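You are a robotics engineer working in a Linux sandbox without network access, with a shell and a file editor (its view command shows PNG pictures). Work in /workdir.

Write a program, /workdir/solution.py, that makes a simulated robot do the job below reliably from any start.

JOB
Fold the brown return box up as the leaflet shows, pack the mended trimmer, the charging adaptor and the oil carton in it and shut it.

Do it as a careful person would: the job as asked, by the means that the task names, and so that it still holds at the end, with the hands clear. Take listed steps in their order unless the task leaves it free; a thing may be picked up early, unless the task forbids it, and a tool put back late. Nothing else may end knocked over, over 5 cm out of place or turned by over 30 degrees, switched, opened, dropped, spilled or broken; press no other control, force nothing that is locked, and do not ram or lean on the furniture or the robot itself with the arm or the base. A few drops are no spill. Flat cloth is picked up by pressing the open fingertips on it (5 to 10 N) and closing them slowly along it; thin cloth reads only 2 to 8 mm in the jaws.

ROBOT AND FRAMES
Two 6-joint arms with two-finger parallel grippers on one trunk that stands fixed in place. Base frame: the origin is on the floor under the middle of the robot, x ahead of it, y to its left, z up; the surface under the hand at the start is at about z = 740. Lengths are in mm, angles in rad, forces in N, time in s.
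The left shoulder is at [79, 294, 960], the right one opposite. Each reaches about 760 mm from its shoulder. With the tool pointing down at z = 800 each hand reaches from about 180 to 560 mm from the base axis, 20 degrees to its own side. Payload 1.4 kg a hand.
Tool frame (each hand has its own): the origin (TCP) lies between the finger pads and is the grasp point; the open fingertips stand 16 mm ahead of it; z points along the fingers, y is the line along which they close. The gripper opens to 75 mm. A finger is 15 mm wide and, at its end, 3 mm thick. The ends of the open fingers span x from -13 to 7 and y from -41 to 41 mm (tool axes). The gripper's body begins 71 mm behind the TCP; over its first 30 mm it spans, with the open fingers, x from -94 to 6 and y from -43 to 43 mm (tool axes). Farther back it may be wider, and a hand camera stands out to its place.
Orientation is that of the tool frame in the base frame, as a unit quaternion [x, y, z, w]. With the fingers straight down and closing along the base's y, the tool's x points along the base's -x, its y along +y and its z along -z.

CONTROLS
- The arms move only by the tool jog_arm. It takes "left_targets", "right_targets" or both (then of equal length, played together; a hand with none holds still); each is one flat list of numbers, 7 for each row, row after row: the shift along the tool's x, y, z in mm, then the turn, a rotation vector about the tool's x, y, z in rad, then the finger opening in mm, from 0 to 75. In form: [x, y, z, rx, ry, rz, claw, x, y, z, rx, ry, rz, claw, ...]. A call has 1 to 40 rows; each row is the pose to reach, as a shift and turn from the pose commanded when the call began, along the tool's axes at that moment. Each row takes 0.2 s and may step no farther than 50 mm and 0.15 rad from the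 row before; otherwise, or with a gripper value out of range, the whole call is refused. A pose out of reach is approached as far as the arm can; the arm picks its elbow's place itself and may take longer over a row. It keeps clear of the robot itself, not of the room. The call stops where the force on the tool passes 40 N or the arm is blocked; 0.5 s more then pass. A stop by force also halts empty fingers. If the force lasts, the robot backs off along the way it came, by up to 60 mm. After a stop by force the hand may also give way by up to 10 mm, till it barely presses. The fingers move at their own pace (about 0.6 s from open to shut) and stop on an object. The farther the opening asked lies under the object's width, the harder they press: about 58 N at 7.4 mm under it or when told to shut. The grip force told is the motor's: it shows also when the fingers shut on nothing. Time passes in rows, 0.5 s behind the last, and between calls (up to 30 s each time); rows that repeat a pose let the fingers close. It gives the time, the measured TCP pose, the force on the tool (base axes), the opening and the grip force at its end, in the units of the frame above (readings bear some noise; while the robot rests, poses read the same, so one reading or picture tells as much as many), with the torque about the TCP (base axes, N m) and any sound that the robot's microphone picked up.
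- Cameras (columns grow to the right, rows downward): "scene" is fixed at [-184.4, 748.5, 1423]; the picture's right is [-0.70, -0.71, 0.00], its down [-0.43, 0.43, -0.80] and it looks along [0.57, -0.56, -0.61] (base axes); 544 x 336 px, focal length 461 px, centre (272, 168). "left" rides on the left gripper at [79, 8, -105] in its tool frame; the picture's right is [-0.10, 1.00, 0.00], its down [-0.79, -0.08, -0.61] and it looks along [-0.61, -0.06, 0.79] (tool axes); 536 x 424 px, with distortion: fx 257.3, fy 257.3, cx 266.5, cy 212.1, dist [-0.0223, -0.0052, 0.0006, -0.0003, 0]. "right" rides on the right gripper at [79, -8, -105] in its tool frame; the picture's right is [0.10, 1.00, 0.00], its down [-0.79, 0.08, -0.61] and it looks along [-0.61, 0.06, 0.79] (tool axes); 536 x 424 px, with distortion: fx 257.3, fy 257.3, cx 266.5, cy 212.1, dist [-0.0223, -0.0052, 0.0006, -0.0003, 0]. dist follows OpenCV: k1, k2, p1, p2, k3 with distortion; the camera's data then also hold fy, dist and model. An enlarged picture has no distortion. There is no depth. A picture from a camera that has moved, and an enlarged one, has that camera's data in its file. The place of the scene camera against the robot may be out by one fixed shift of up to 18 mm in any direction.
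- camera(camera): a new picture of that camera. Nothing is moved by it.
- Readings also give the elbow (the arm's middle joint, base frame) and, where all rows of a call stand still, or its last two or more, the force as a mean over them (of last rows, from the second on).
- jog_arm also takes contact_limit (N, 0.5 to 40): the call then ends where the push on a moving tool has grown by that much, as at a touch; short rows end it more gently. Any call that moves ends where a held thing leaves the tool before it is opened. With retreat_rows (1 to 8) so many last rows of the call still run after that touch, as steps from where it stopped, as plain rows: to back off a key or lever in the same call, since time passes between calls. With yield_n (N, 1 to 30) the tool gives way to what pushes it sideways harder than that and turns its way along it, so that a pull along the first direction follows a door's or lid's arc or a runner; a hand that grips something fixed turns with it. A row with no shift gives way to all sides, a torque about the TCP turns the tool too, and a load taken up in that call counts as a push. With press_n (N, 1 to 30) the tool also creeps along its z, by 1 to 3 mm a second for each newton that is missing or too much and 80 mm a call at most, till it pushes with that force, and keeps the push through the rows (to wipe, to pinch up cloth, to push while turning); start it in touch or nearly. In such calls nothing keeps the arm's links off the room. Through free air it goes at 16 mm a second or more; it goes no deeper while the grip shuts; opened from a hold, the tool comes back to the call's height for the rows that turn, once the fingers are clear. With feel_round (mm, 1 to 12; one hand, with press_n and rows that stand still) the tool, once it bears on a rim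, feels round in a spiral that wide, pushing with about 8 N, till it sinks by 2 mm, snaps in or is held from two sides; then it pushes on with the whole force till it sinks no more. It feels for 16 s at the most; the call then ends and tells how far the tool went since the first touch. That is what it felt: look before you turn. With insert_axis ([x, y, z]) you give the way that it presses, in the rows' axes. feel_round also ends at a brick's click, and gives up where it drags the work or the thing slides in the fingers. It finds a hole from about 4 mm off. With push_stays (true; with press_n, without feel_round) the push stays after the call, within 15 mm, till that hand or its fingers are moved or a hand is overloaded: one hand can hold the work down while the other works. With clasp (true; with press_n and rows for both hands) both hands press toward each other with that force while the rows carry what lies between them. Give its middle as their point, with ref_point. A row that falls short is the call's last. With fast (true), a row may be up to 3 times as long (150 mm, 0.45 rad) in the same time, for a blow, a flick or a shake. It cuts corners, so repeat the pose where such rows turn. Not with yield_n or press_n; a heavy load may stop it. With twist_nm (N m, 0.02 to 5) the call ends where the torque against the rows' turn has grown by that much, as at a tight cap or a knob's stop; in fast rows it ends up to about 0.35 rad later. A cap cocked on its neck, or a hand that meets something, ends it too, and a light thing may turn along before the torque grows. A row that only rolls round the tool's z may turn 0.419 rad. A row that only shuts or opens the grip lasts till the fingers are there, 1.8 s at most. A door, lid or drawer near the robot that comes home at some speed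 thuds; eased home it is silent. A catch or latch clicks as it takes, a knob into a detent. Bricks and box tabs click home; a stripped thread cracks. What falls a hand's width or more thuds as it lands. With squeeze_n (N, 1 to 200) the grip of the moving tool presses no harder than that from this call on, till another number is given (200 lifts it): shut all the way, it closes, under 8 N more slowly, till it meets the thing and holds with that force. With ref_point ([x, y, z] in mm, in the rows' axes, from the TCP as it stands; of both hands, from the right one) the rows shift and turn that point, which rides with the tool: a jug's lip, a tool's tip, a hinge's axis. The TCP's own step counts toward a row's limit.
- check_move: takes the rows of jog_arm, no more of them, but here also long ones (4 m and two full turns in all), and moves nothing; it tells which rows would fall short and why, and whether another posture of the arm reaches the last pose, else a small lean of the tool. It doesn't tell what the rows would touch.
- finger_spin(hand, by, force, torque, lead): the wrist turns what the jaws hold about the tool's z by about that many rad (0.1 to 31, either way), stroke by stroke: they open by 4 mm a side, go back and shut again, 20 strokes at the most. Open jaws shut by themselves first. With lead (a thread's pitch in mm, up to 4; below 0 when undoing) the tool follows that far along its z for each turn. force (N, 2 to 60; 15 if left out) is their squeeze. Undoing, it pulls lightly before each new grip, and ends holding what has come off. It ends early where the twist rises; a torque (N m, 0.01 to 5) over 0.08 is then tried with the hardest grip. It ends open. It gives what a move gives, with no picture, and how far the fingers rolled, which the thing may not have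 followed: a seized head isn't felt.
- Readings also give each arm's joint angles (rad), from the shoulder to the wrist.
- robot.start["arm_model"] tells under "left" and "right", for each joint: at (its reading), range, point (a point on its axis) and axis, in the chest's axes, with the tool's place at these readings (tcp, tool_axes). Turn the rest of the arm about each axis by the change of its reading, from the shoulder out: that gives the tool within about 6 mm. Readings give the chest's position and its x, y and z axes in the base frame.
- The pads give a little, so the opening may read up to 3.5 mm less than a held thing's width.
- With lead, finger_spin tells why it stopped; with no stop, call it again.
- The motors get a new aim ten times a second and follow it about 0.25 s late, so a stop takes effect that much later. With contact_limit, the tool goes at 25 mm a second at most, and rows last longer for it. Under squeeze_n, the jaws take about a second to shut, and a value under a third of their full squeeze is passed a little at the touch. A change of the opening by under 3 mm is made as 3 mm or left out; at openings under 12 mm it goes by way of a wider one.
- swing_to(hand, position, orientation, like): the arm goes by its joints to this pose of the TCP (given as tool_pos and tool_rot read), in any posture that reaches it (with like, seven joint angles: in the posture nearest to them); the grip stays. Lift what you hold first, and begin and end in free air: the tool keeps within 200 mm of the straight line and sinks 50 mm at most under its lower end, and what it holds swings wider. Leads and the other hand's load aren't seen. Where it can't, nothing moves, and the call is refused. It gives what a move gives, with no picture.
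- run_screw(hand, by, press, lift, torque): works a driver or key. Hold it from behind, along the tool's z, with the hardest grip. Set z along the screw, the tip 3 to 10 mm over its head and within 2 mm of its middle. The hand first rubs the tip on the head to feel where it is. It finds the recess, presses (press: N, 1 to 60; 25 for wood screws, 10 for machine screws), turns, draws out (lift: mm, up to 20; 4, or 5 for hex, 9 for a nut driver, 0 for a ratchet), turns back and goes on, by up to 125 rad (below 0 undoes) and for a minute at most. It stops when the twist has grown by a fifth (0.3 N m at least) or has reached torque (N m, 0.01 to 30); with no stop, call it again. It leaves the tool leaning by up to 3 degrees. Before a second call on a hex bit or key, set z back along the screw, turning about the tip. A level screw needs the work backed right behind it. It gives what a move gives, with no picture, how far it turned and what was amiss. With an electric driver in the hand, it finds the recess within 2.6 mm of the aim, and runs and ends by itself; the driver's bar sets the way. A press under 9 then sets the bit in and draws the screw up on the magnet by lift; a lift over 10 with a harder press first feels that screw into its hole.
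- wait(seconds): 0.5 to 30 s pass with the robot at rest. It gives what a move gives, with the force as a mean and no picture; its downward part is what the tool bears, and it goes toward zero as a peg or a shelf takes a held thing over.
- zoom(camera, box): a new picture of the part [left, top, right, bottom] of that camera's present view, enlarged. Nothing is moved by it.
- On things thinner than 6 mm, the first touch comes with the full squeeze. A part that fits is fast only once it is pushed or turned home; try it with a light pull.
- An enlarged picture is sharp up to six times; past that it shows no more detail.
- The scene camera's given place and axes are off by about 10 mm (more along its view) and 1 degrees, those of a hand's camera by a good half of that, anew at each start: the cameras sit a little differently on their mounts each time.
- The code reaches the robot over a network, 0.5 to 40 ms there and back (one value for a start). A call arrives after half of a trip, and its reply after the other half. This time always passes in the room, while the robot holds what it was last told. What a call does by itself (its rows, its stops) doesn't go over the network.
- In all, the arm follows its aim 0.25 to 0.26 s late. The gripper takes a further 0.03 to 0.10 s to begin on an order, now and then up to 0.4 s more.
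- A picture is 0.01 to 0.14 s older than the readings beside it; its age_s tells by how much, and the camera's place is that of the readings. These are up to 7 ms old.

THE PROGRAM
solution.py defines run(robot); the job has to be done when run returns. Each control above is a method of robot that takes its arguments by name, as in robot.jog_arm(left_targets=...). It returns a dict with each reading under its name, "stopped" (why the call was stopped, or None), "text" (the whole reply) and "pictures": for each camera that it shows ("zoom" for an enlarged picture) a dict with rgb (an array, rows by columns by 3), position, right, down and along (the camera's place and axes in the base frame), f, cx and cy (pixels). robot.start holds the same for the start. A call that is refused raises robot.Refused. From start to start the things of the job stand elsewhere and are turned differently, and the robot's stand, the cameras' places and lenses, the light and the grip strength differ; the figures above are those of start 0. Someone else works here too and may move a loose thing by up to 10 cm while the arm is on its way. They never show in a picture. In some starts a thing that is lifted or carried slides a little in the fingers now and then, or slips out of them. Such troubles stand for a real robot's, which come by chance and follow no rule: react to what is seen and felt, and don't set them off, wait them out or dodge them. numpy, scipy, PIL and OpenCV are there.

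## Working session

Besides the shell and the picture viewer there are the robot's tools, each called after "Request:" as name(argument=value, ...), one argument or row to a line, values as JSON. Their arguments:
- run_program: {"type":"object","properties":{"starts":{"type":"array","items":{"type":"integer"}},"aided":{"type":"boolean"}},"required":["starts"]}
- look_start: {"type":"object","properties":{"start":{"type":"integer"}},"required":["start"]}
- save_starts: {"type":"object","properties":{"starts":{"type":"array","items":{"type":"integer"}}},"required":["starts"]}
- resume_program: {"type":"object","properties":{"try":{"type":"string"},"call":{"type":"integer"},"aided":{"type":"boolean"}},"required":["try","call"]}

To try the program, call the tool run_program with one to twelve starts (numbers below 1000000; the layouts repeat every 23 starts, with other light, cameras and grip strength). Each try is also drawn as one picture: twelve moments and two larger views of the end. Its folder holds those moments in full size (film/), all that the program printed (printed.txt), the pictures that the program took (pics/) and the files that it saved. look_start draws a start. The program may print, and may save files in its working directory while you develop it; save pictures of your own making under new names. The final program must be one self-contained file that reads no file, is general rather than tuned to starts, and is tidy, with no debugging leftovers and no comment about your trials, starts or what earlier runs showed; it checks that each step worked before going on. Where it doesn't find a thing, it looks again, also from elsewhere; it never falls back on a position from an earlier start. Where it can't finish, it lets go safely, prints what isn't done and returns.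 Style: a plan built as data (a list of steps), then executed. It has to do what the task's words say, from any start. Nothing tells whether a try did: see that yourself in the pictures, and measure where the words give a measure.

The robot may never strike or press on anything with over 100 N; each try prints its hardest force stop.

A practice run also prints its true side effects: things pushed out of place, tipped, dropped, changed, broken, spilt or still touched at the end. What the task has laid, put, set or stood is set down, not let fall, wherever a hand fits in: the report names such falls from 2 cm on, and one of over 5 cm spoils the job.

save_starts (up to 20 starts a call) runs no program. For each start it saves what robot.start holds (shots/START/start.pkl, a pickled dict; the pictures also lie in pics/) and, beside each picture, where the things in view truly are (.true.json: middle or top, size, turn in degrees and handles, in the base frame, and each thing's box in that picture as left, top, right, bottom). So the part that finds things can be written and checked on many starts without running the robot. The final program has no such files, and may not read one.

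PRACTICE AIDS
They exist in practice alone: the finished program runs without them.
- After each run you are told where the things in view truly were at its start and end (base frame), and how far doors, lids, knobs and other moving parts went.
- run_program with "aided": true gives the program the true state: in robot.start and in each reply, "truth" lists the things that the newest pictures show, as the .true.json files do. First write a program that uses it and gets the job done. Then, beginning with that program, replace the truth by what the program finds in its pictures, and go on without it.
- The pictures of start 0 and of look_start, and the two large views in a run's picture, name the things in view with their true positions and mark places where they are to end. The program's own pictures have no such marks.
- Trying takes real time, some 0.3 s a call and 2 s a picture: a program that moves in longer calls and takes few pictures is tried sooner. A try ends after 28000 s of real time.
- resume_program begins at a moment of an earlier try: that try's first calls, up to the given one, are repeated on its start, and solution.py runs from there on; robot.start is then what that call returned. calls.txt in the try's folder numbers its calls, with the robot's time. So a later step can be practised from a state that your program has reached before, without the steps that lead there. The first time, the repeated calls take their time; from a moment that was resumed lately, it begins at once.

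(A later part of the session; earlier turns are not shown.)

```bash
cd /workdir; cat dev/acts.py dev/debug.py
```

```text
SOFT,KEEP=10.5,.645
def peak_for(rest): return rest/KEEP+SOFT
Crease=namedtuple('Crease','name point out reach spots')
CREASES={c.name:c for c in (
    Crease('far',np.array([101.5,0,0]),EU,51.5,(0,30,-30,60,-60)),
    Crease('near',np.array([-101.5,0,0]),-EU,51.5,(0,30,-30,60,-60)),
    Crease('inner',np.array([0,-144.4,0]),-EV,48.8,(0,20,-20)),
    Crease('flap',np.array([0,301,0]),EV,42.3,(0,30,-30,60,-60)),
    Crease('far wing',np.array([97.5,0,0]),EU,42.5,(225,205,250)),
    Crease('near wing',np.array([-97.5,0,0]),-EU,42.5,(225,205,250)))}
def family(name): return [n for n,p in PANELS.items() if name in (n,p[0])]
def spot(crease,along): return crease.point+np.abs(np.cross(UP,crease.out))*along
def pinch_way(crease,along,side,tilt,roll,w,height=CARD+.4,press=None,inset=4.):
    """the inner fingertip beside the crease, the jaws across it"""
    a=np.radians(roll); R=frame(crease.out*np.sin(a)-UP*np.cos(a),side*crease.out)@ry(-tilt)
    at=(1.5 if tilt==0 else 7 if tilt>0 else -4,-side*w/2,16)
    return Way(placed(spot(crease,along)-crease.out*inset+UP*height,R,at),w,None if press is None else -UP*press,at)
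def press_force(roll,most=17.): return min(most,6.8/np.sin(np.radians(max(roll,1))))
class Pinch:
    """one hand astride a crease whose neighbour lies on the table"""
    def __init__(s,c,name,roll=44.):
        s.c,s.name,s.crease=c,name,CREASES[name]; crease=s.crease; options=[]
        for h,along,side,tilt,most in product(HANDS,crease.spots,(1,-1),(0,12,-12,24,-24,34,-34),(roll,roll-9,roll-16)):
            poses=[(most,4,3,press_force(most),0),(most,crease.reach,3,press_force(most),-4),(-2.5,crease.reach+8,3,17,-5),(-2.5,75,75,None,15),(30,40,3,13,48)]
            options.append((h,[pinch_way(crease,along,side,tilt,*p) for p in poses[:4 if name=='inner' else 5]],abs(tilt)*.5+crease.spots.index(along)*.7+(roll-most)*1.2,(along,side,tilt,most)))
        (s.h,_,_,(*s.grip,s.most)),(o,(park,),_,_)=c.choose(options,skip=family(name))
        c.travel({s.h:s.way(0,75,15,75),o:park}); s.survey()
    def way(s,roll,w,inset,height=CARD+.4,press=None,jaws=None):
        way=pinch_way(s.crease,*s.grip,roll,w,height,press,inset); return way if jaws is None else way._replace(w=jaws)
    def angle(s): return s.c.angles.get(s.name,0.)
    def survey(s): s.c.locate(s.h); print('  SET',s.name,s.angle(),s.c.tell())
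    def dip(s,w,more=0.): return -(np.degrees(CARD/w)+more)/np.cos(np.radians(s.grip[2]))
    def press(s,roll,most=17.): return press_force(np.degrees(np.arccos(np.cos(np.radians(roll))*np.cos(np.radians(s.grip[2]*.8)))),most)
    def land(s,w,inset,dip,press=17.):
        c,h=s.c,s.h; c.move(h,s.way(dip,w,inset,65),s.way(dip,w,inset,14),rest=1); c.look(h)
        off=c.settle(h,s.way(dip,w,inset,11),axes=(1,1,0))
        c.move(h,*[v._replace(T=shifted(v.T,off)) for v in (s.way(dip,w,inset),s.way(dip,w,inset,press=press))],step=8,rest=1)
    def leave(s,roll,inset):
        c,h=s.c,s.h; w=c.width(h); wide=min(max(s.crease.reach+10,w+8),75)
        if c.r['stopped']: c.back_off(h)
        else: c.move(h,*[s.way(roll*(1-k),w+4+k*(wide-w-4),inset,press=8) for k in np.linspace(0,1,8)],s.way(0,wide,inset,9),step=14,turn=.12)
        c.move(h,s.way(0,75,15,75),rest=1); s.survey()
    def take_edge(s):
        """pinches the flat panel between its crease and its edge"""
        c,h=s.c,s.h; reach=s.crease.reach
        for more in (1.2,2.8,-.3,1.8):
            dip=s.dip(reach,more); s.land(reach+15,9,s.dip(reach+15,more),12)
            c.move(h,s.way(dip,reach+7,8,press=12),s.way(dip,reach-1.5,0,press=12),rest=4,squeeze_n=18); c.show(h,'draw',s.way(0,c.width(h),0).at)
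            c.move(h,s.way(dip,reach-1,0,press=s.press(0,23),jaws=reach-1.5),rest=1)
            c.move(h,s.way(dip,reach-1,0,press=s.press(0,23),jaws=reach-8),rest=4,squeeze_n=12); c.show(h,'edge',s.way(0,c.width(h),0).at)
            if c.width(h)>reach-4.5: return max(reach-.5-c.width(h),0)
            c.move(h,s.way(0,reach-6,0,press=6,jaws=reach-4),s.way(0,reach-6,0,14),s.way(0,reach+15,9,20),step=14)
        raise Trouble('the %s panel slips from the fingers'%s.name)
    def roll_up(s,dwell=3.):
        c,h=s.c,s.h; start=s.angle(); out=inset=0.; rolls=np.arange(s.most,0,-2.5)[::-1]
        def turn(rolls,**options):
            ways=[s.way(r,w,inset-out*np.cos(np.radians(r)),CARD+.4+out*np.sin(np.radians(r)),s.press(r,most)*(1 if w>8 else .5),jaws) for r in rolls]
            return c.move(h,*ways,turn=.08,**options) and c.width(h)>jaws+1
        if start<9:
            out=s.take_edge(); w=c.width(h); jaws=s.crease.reach-10; most=23
            held=turn(rolls[rolls<24]) and turn(rolls[rolls>=24],squeeze_n=10)
        else:
            inset=np.interp(start,(12,32),(-1,1.5)); span=s.crease.reach*np.cos(np.radians(start))+inset; jaws=0; most=17
            s.land(span+12,inset+1.5,s.dip(span)); c.move(h,s.way(s.dip(span),span-1,inset,press=17,jaws=0),rest=7,squeeze_n=11); c.show(h,'shut',s.way(0,c.width(h),0).at)
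            if c.width(h)<span-8 and start>25:
                inset=1.3; c.move(h,s.way(0,CARD,inset,press=8,jaws=0),rest=7,squeeze_n=55); c.show(h,'clamp',s.way(0,c.width(h),0).at)
            w=c.width(h); held=turn(rolls)
        if held: c.r=c.robot.wait(seconds=dwell)
        c.peek(h,'roll %.0f w %.1f grip %.1f'%(s.most,c.width(h),c.r[h+'_finger_force']))
        s.leave(s.most,max(inset,0))
    def over(s,angle,inset):
        """the outer fingertip on the panel at this angle, the inner one holding the blank down"""
        a=np.radians(angle); most=min(s.most,38.); r=inset*(.62 if most>33 else .53)
        if angle<=92+most:
            roll=np.interp(angle,(85,85+most),(0,most)); b=np.radians(roll); w=inset*np.cos(b)+s.crease.reach*np.cos(a-b)+CARD/2
        else:
            d=np.array([inset+r*np.cos(a)+CARD/2*np.sin(a),r*np.sin(a)-CARD/2*np.cos(a)-CARD/2]); roll=min(np.degrees(np.arctan2(d[1],d[0])),most); b=np.radians(roll)
            w=(inset*np.sin(a)+CARD/2*(1+np.cos(a)))/np.sin(a-b)
        return s.way(roll,min(w,75),inset,press=.9*s.press(roll,15))
    def press_over(s,peak,dwell=4.):
        c,h=s.c,s.h; reach=s.crease.reach; start=s.angle(); inset=min(reach+7,69-max(reach*np.cos(np.radians(start)),0))
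        if inset<reach: peak=min(peak,132)
        s.land(75,inset,s.dip(75)); ways=[s.over(a,inset) for a in np.arange(peak,start-4,-4.)[::-1]]
        if c.move(h,*ways,step=7,turn=.08,rest=2,squeeze_n=25): c.r=c.robot.wait(seconds=dwell)
        c.show(h,'over %.0f %.0f %.0f'%(peak,inset,ways[-1].w),ways[-1].at); c.peek(h)
        if c.r['stopped'] or not c.move(h,*ways[::-1],s.way(0,75,inset,8),step=9,turn=.1): c.back_off(h)
        c.move(h,s.way(0,75,inset,65),s.way(0,75,15,75),rest=1); s.survey(); return inset>reach
def fold_up(c,name,wanted):
    p=Pinch(c,name)
    for _ in range(7):
        if p.angle()>=50: break
        p.roll_up()
    peak=peak_for(wanted)+8
    for _ in range(4):
        before=p.angle()
        if before>=wanted-2.5: return
        if p.press_over(peak): peak=min(peak+max(wanted-p.angle(),0)/KEEP*.8,173)
        if p.angle()<before+2: return
def holds(points,press=15.):
    """ways for a hand to hold the blank down with its open fingertips"""
    options=[]
    for h,(i,p),yaw,lean in product(HANDS,enumerate(points),range(-150,181,30),(0,20,-20,36,-36)):
        at=(1.5 if lean==0 else 7 if lean>0 else -4,0,16); way=Way(placed([*p,CARD+.4],rz(yaw)@DOWN@ry(-lean),at),75,-UP*min(press,press_force(abs(lean))),at)
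        options.append((h,[way,raised(way,85)],i*1.5+abs(lean)*.15,(p,yaw,lean)))
    return options
def hold_down(c,h,way): c.move(h,raised(way,8),step=30); c.move(h,raised(way,0),way,step=8,rest=1)
def let_up(c,h,way): c.move(h,raised(way,0),step=15); c.move(h,raised(way,85))
def slide(c,x,y,yaw,within=(10,3)):
    """draws the blank over the table with two fingertips"""
    goal=pose([x,y,TABLE],rz(yaw))
    for _ in range(4):
        D=inv(c.K.box())@goal; d=twist(D); far=np.hypot(*d[:2])
        if far<within[0] and abs(d[5])<within[1]: return
        options=[(h,[w,up,Way(D@w.T,75,w.F,w.at),Way(D@up.T,75,None,w.at)],cost,note) for h,(w,up),cost,note in holds([(0,20),(0,-20),(-30,0),(0,60)],9)]
        (h,(way,up,end,end_up),_,_),(o,(park,),_,_)=c.choose(options)
        c.travel({h:up,o:park}); c.locate(h); hold_down(c,h,way); D=inv(c.K.box())@goal; start=c.true(h)
        drag=(xf(D@way.T,way.at)-xf(way.T,way.at))/max(far,25)*4
        c.move(h,Way(D@way.T,75,way.F+drag,way.at),step=10,turn=.04,rest=2); c.show(h,'slid')
        c.K.set_box(level(c.true(h)@inv(start)@c.K.box()),3+far*.05,1.5); let_up(c,h,way); c.locate(h); print('  SLID',c.K.x[:3],c.tell())
def level(B): return pose([*B[:2,3],TABLE],rz(np.degrees(np.arctan2(B[1,0]-B[0,1],B[0,0]+B[1,1]))))
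def finger_edges(sign):
    d=np.arange(0,46,3.); return np.concatenate([np.c_[x+0*d,sign*y+0*d,-d] for x in (7,-4-.75*d) for y in (0,3+.15*d)])
def ear_way(ear,side,tilt,roll,lean,angle,height=19.):
    """the inner finger behind the ear at this angle, the outer one backing the side, whose top stands lean mm out"""
    su,sv=np.sign(np.mean(PANELS[ear][3],0)); eu,ev,a,r=su*EU,sv*EV,np.radians(angle),np.radians(roll)
    R=frame(eu*np.sin(r)-UP*np.cos(r),side*eu)@ry(tilt)
    radial,normal=ev*np.cos(a)-eu*np.sin(a),eu*np.cos(a)+ev*np.sin(a)
    back=101.5+CARD/2+np.interp(angle,(100,125),(lean+8,2)); w=30.
    for _ in range(3):
        z=height-w/2*np.sin(r)
        inner,outer=[p[p[:,2]+at<max(47,at+4)] for p,at in ((finger_edges(-side)@R.T,z),(finger_edges(side)@R.T,z+w*np.sin(r)))]
        lead=inner[(inner@(normal+ev*(angle<20))).argmin()]
        tip=eu*(101.5+np.interp(angle,(0,35,60,100),(lean,-6,-6,0)))+ev*83.2+radial*(44-lead@radial)+normal*(CARD/2-(inner@normal).min())+UP*z
        w=float(np.clip((back-(outer@eu).min()-tip@eu)/np.cos(r),0,75))
    at=(0,-side*w/2,16); F=np.interp(angle,(0,15,145),(0,1,3.6))*normal; F[0]*=np.interp(angle,(100,125),(1,0))
    return Way(placed(tip,R,at),w,-F,at)
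def fold_ear(c,ear,wanted=86):
    wall=PANELS[ear][0]; su,sv=np.sign(np.mean(PANELS[ear][3],0)); peak=peak_for(wanted); lean=48*np.cos(np.radians(c.angles[wall])); options=[]
    for h,side,tilt,roll in product(HANDS,(1,-1),(0,12,-12,24,-24,34,-34),(0,10,-10,20)):
        ways=[ear_way(ear,side,tilt,roll,lean,a) for a in (-14,80,145)]; edges=finger_edges(1)@ways[0].T[:3,:3].T; ahead=-sv*edges[:,1]
        slant=ahead[edges[:,2]<25].max()-ahead[::16].max()
        options.append((h,ways+[raised(ways[0],55)],slant*2+abs(tilt)*.1+abs(roll)*.5,(side,tilt,roll,float(lean))))
    spots=[(u,v) for v in ((-30,-115,-165) if sv>0 else (30,115,190,-165)) for u in (0,-su*40)]
    (h,ways,_,grip),(o,(hold,above),_,_)=c.choose(options,holds(spots,15),skip=(ear,wall))
    c.travel({h:ways[-1],o:above}); hold_down(c,o,hold); c.locate(h)
    for _ in range(3):
        start=c.angles.get(ear,0.)-14; first=ear_way(ear,*grip,start)._replace(F=None)
        c.move(h,raised(first,55)); off=c.settle(h,raised(first,40),2,2); c.move(h,first._replace(T=shifted(first.T,off)),step=15)
        path=[ear_way(ear,*grip,a) for a in np.arange(peak,start,-9)[::-1]]
        c.move(h,*path,step=10,rest=22,squeeze_n=60); way=path[-1]; c.show(h,'want %s %.0f'%(xf(way.T,way.at),way.w),way.at); c.peek(h)
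        wide=Way(shifted(way.T,su*EU*(6-(75-way.w)/2)),75); c.move(h,wide,step=5,rest=2); c.move(h,raised(wide,60),step=20,rest=1); c.locate(h); print('  SET',ear,c.tell())
        if c.angles[ear]>wanted-7: break
        if c.angles[ear]>55: peak=min(peak+(wanted-c.angles[ear])/KEEP*.8,168)
    let_up(c,o,hold)
def hem_way(grip,point,roll,w=0.,finger=1):
    """the inner (1) or outer (-1) fingertip at (v, z), the tool leaning out by roll"""
    u,side,tilt=grip; a=np.radians(roll); R=frame(EV*np.sin(a)-UP*np.cos(a),side*EV)@ry(-tilt)
    at=(1.5 if tilt==0 else 7 if tilt>0 else -4,finger*side*w/2,16)
    return Way(placed([u,*point],R,at),w,None,at)
def heading(deg): a=np.radians(deg); return np.array([-np.cos(a),np.sin(a)])
def hem_crease(front,top=12): return np.array([-86.7,CARD/2])+51*heading(front)+6.7*heading(front+top)
def carry(edge,panel,face,depth=12.):
    """where the fingertip is when it carries a panel's edge on its flank, or pushes the panel itself"""
    a=max(panel,face); return edge-heading(a)*depth+heading(a-90)*CARD/2
WEDGE=np.array([(x,k*np.interp(d,(0,28,42),(3,7.5,13.2)),16-d) for d in range(0,31) for x in (7,-4-.75*d) for k in (1,-1)])
def sweep_ways(crease,along,R,start,peak):
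    """the shut fingers carry the panel's edge up by friction, then push its face over"""
    plane=np.array([crease.out,UP]); P=WEDGE@R.T@plane.T; low=(P[:4,1]+.05*P[:4,0]).argmin(); P=P-P[low]
    def along_panel(d): return np.array([np.cos(np.radians(d)),np.sin(np.radians(d))])
    def hinge(d): return np.array([0,CARD/2]) +(0 if crease.name!='inner' else 57.7*along_panel(np.interp(d,(14,40,85,115,145),(0,6,8,8,0)))-[57.7,0])
    def corner(d): return hinge(d)+crease.reach*along_panel(d)+CARD/2*along_panel(d-90)
    depth=min(corner(start)[1],13.); P=P[P[:,1]<depth+1.4]; ways=[]
    def way(p,F=None): return Way(placed(spot(crease,along)+p@plane,R,WEDGE[low]),0.,None if F is None else F@plane,WEDGE[low])
    def place(d):
        n=along_panel(d-90); p=corner(d)-[P[:,0].min(),depth]
        return p if depth<4 or d<60 or ((p+P[:4]-hinge(d))@n).min()>CARD/2 else corner(d)-depth*along_panel(d)-P[(P@n).argmin()]
    clear=np.array([max(corner(start)[0]-(WEDGE@R.T@crease.out-WEDGE[low]@R.T@crease.out)[:56].min(),place(start)[0])+7,place(start)[1]])
    ways=[way(clear+[0,max(60,corner(start)[1]+25)-clear[1]]),way(clear+[0,7]),way(clear,np.array([0,-2.*(depth<4)]))]
    for d in np.linspace(start,peak,int((peak-start)/13)+2):
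        squeeze=5 if depth<4 else np.interp(d,(40,80),(3,0))
        ways.append(way(place(d),-along_panel(d)*squeeze+along_panel(d+90)*np.interp(d-start,(0,15,120),(-1.5*(depth<4),1,3))))
    return ways
def sweep(c,name,peaks,spots):
    crease=CREASES[name]; options=[]; axis=np.cross(UP,crease.out); facing=np.degrees(np.arctan2(*crease.out[1::-1]))
    for h,along,yaw,lean,tilt in product(HANDS,crease.spots[:3],(90,-90,0,45,-45),(0,10,-10,18),(0,14,-14,28,-28)):
        R=rv(axis*np.radians(lean))@rv(crease.out*np.radians(tilt))@rz(facing+yaw)@DOWN; tip=WEDGE[:4]@R.T
        if c.angles.get(name,0)<8 and tip[(tip@crease.out+.05*tip[:,2]).argmin(),2]-tip[:,2].min()>1.2: continue
        ways=sweep_ways(crease,along,R,15,peaks[-1])
        options.append((h,[ways[i] for i in (3,-1,len(ways)//2+1,0)],abs(tilt)*.15+abs(lean-8)*.2+(yaw%90)*.1+crease.spots.index(along),(along,R,yaw,lean,tilt)))
    (h,ways,_,(along,R,*_)),(o,(hold,above),_,_)=c.choose(options,holds(spots),skip=family(name))
    c.travel({h:raised(ways[-1],20)._replace(w=75),o:above}); hold_down(c,o,hold); c.locate(h)
    for peak in peaks:
        ways=sweep_ways(crease,along,R,c.angles.get(name,0.),peak); c.move(h,ways[0],rest=2,squeeze_n=55)
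        push=c.follow(h,ways[1:2],within=1.5); push=c.follow(h,ways[2:],push,step=10); c.r=c.robot.wait(seconds=4); c.peek(h)
        free=ways[-1]._replace(F=None); back=[Way(shifted(free.T,crease.out*out+UP*up),0) for out,up in ((15,25),(45,50))] if peak>90 else []
        c.move(h,*back,raised(ways[0],20),step=15,rest=1); c.locate(h); print('  SET',name,c.tell())
    let_up(c,o,hold)
def wall_stroke(grip,start,roll=42):
    """the outer finger scoops the front wall up, the inner one then rolls the hem down inside it"""
    def tip(f): return np.maximum(carry(hem_crease(f,0),f,90-roll),[-999,2])
    first=tip(start)+heading(-roll)*8 if start>15 else np.array([-160,2.])
    ways=[hem_way(grip,p,roll,75,-1) for p in (first+heading(90-roll*(start>15))*65,np.maximum(first,[-999,2]))]
    for f in np.linspace(start,88,int((88-start)/13)+2):
        ways.append(hem_way(grip,tip(f),np.interp(f,(62,88),(roll,35)),np.interp(f,(62,88),(75,46)),-1))
    for d in range(180,256,15):
        p=hem_crease(90,np.interp(d,(180,255),(8,30)))+41*heading(d)+heading(d-90)*CARD/2; r=np.interp(d,(180,225,255),(25,8,0))
        ways.append(hem_way(grip,p,r,(p[0]+88)/np.cos(np.radians(r))))
    return ways
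HEM=('front','top','inner','near front ear','far front ear')
def rim_way(grip,z=57.5,press=None):
    """the shut fingertips on the rim of the double wall"""
    u,yaw,lean=grip; R=ry(np.sign(u)*lean)@rz(yaw)@DOWN
    return Way(placed([u,-80.5,z],R),0.,None if press is None else -UP*press)
def lift_hem(c):
    p=Pinch(c,'inner')
    for _ in range(4):
        if p.angle()>=10.5: break
        p.roll_up()
def crease_hem(c): sweep(c,'inner',[145],[(0,25),(0,45),(-30,35),(30,35),(0,60)])
def raise_wall(c):
    strokes,rims=[],[]
    for h,u,side,tilt in product(HANDS,(55,-55,35,-35),(1,-1),(12,24,34)):
        grip=(u,side,tilt); ways=wall_stroke(grip,c.angles.get('front',0.))
        if side*u<0: strokes.append((h,ways[:2]+ways[:1:-3][::-1],tilt*.1+abs(u)*.05,grip))
    for h,u,yaw,lean in product(HANDS,(60,-60,80,-80),range(-150,181,30),(0,10)):
        grip=(u,yaw,lean); rims.append((h,[rim_way(grip,57.5,28),rim_way(grip,120)],lean*.3+abs(u)*.02+6*abs(np.cos(np.radians(yaw))),grip))
    strokes=[o for _,_,o in c.ranked(strokes,c.obstacles(HEM),keep=24)]
    (h,_,_,grip),(o,_,_,rim)=c.choose([(h,ways[-1:],cost,grip) for h,ways,cost,grip in strokes],rims,skip=HEM,both=True)
    (h,ways,_,_),(o,(hold,above),_,_)=c.choose([s for s in strokes if (s[0],s[3])==(h,grip)],holds([(0,25),(0,45),(-30,35),(30,35),(0,60)]),skip=HEM)
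    c.travel({h:raised(ways[0],20),o:above}); hold_down(c,o,hold); c.locate(h); ways=wall_stroke(grip,c.angles.get('front',0.)); c.move(h,ways[0])
    push=c.follow(h,ways[1:],most=15,step=10,turn=.08,squeeze_n=55)
    last=hem_way(grip,(-78.5,20),0,10.); c.move(h,last._replace(w=3,F=push*.5),rest=5); c.show(h,'pinch',last.at); c.peek(h); c.follow(h,[last],push*.5); c.show(h,'loose',last.at); c.peek(h)
    c.angles.update(front=90,top=54,inner=126); let_up(c,o,hold); c.travel({o:rim_way(rim,120)._replace(w=75)}); c.locate(o); c.grips=h,o,grip,rim; c.mark('pinched')
def press_rim(c):
    h,o,grip,rim=c.grips; last=hem_way(grip,(-78.5,20),0,10.)
    c.move(o,rim_way(rim,100),rest=2,squeeze_n=55); push=c.follow(o,[rim_way(rim,66)],within=1.)*(1,1,0)
    for f in (6,12,17,22,26,30):
        way=rim_way(rim,57.5-f*.12,f); c.move(o,way._replace(F=way.F+push),step=5,rest=6); c.show(o,'down %d'%f); c.peek(o); c.peek(h); c.show(h,'',last.at)
    c.move(o,rim_way(rim,62),step=8); c.move(o,rim_way(rim,120)._replace(w=75)); c.peek(o); c.peek(h)
    c.move(h,last._replace(w=30),rest=2); c.move(h,raised(last._replace(w=30),80)); c.peek(h); c.peek()
import pickle,threading,os,_thread,sys,time
from PIL import Image
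_LOG=open('log.txt','w',buffering=1); _print=print
def print(*a): _print(*a,file=_LOG)
np.set_printoptions(precision=1,suppress=True,linewidth=200)
def watchdog(sec):
    def bark(): print('WATCHDOG'); _thread.interrupt_main()
    for t in (threading.Timer(sec,bark),threading.Timer(sec+20,lambda:os._exit(1))): t.daemon=True; t.start()
SHORT={'left side':'near','right side':'far','left front ear':'near front ear','right front ear':'far front ear','left back ear':'near back ear','right back ear':'far back ear',
       'front wall':'front','wall top':'top','inner wall':'inner','back wall':'back','lid':'lid','lid flap':'flap','left lid wing':'near wing','right lid wing':'far wing'}
def abbr(k): return ''.join(w[0] for w in k.split()) if ' ' in k else k
USE_TRUTH=True
class Dev(Cell):
    tb=None; verbose=False; npic=0
    def picture(s,h):
        r=s.robot.camera(camera=h); s.truth(r); s.npic+=1; return r['pictures'][h]
    def truth(s,r):
        s.seen={}
        if 'truth' not in r: return
        t=r['truth']; t=t['things'] if isinstance(t,dict) else t
        s.T={x['name'].replace('brown return box','').strip():x for x in t}
        s.seen={SHORT.get(k,k):x['now'] for k,x in s.T.items() if 'now' in x}; s.tb=s.T.get('',s.tb)
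        if USE_TRUTH: s.angles.update(s.seen)
    def tell(s):
        b=s.tb; t=f"box {b['centre'][0]:.0f},{b['centre'][1]:.0f},{b['centre'][2]-740:.0f} y{b['yaw']:.0f} t{b['tilt']} " if b else ''
        same=t==getattr(s,'toldbox',None); s.toldbox=t; return ('' if same else t)+s.changed()
    def changed(s):
        old=s.__dict__.setdefault('told',{}); new={k:a for k,a in s.seen.items() if abs(a-old.get(k,0))>1.5}; old.update(new)
        return ' '.join(f'{abbr(k)}={a:.0f}' for k,a in new.items())
    def peek(s,cam='scene',note=''):
        s.picture(cam); print('  PEEK',note,'t%.0f'%s.r['time'],s.tell())
    def look(s,h,free=None):
        ok=Cell.look(s,h,free); i=s.last[3]
        if not ok: s.snap('bad%d'%s.npic)
        if s.verbose or not ok: print('  look',h[0],'ok' if ok else 'BAD',i['good'],i['seen'],'est',s.K.x[:3],'|',s.tell())
        return ok
    def locate(s,h,free=None):
        try: Cell.locate(s,h,free)
        except Trouble:
            if not USE_TRUTH: raise
            b=s.tb; print('  LOST: truth used'); s.K.set_box(pose([*b['centre'][:2],740],rz(b['yaw'])),3,1); s.look(h)
    def play(s,goals,**k):
        ok=Cell.play(s,goals,**k); bad=[l for l in s.r['text'].split('\n') if 'ound' in l or 'lick' in l or 'hud' in l or 'reach' in l]
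        if not ok or bad: print('  STOP' if not ok else '  NOTE','t%.0f'%s.r['time'],s.r['stopped'],bad)
        return ok
    def show(s,h,note='',at=TIP):
        m=s.inbox(h); print('   ',note,h[0],'tip',xf(m,at).round(),'F',(s.K.box()[:3,:3].T@s.r[h+'_contact_force']).round(),'w',s.width(h),'g',round(s.r[h+'_finger_force']))
    tracing=True
    def trace(s,h,way,push):
        if s.tracing:
            s.picture(h); p=xf(way.T,way.at); print('   >',p.round(),'lag',(p-xf(s.inbox(h),way.at)).round(),'push',push.round(),'w %.0f'%s.width(h),s.tell())
    def choose(s,*a,**k):
        t=time.time(); o=Cell.choose(s,*a,**k); print('  plan',o[0][0],[x for x in o[0][3] if np.ndim(x)<2],'|',o[1][3],'spare %.0f'%s.spare,'%.1fs'%(time.time()-t)); return o
    def mark(s,name):
        s.r=s.robot.wait(seconds=.5); d={k:v for k,v in s.__dict__.items() if k not in('robot','r','K','last')}; d['K']=s.K.__dict__
        pickle.dump(d,open(f'state_{name}.pkl','wb')); print('MARK',name,'%.1f'%s.r['time'])
    def snap(s,name):
        view,C,angles,info=s.last; Image.fromarray(draw(view,C,angles,view.mask,info,1)).save(f'fit_{name}.png')
def begin(robot,limit=1200):
    watchdog(limit); c=Dev(robot)
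    if 'STATE' in globals():
        d=pickle.loads(STATE); c.K.__dict__.update(d.pop('K')); c.__dict__.update(d); return c
    c.peek(); b=c.tb; c.K.set_box(pose([*b['centre'][:2],740],rz(b['yaw'])),3,1); Bi=rz(-b['yaw'])
    c.travel({'left':Way(pose([-20,90,170],Bi@rz(-20)@DOWN),75),'right':Way(pose([-30,-190,170],Bi@rx(15)@rz(35)@DOWN),75)})
    c.look('left'); c.look('right'); print('mounted',c.mounted); return c
def draw(view,C,angles,mask=None,info=None,sc=2):
    im=np.clip(view.rgb*130/np.percentile(view.lum,85),0,255).astype(np.uint8); im=cv2.resize(im,None,fx=sc,fy=sc,interpolation=cv2.INTER_CUBIC)
    if mask is not None:
        cs,_=cv2.findContours(cv2.resize(mask,None,fx=sc,fy=sc),cv2.RETR_LIST,cv2.CHAIN_APPROX_NONE); cv2.drawContours(im,cs,-1,(80,80,255),1)
    X,T=edge_points(angles,np.zeros(len(EDGES))); side=np.sign(((C[:3,3]-X)*T[:,:3,2]).sum(1)); X,_=edge_points(angles,side)
    c=xf(inv(C),X); vis=(c[:,2]>20)&~hits(panel_poses(angles),C[:3,3],X,EDGES[:,0]); p=view.project(c[vis])
    for a in p[view.within(p,0)]: cv2.circle(im,tuple(np.round((a+.5)*sc-.5).astype(int)),1,(0,255,255),-1)
    if info and 'pts' in info:
        for a,w,r in zip(*info['pts']):
            if w<=0 or abs(r)>1.2: cv2.circle(im,tuple(np.round((a+.5)*sc-.5).astype(int)),1,(255,0,0),-1)
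    return im
```

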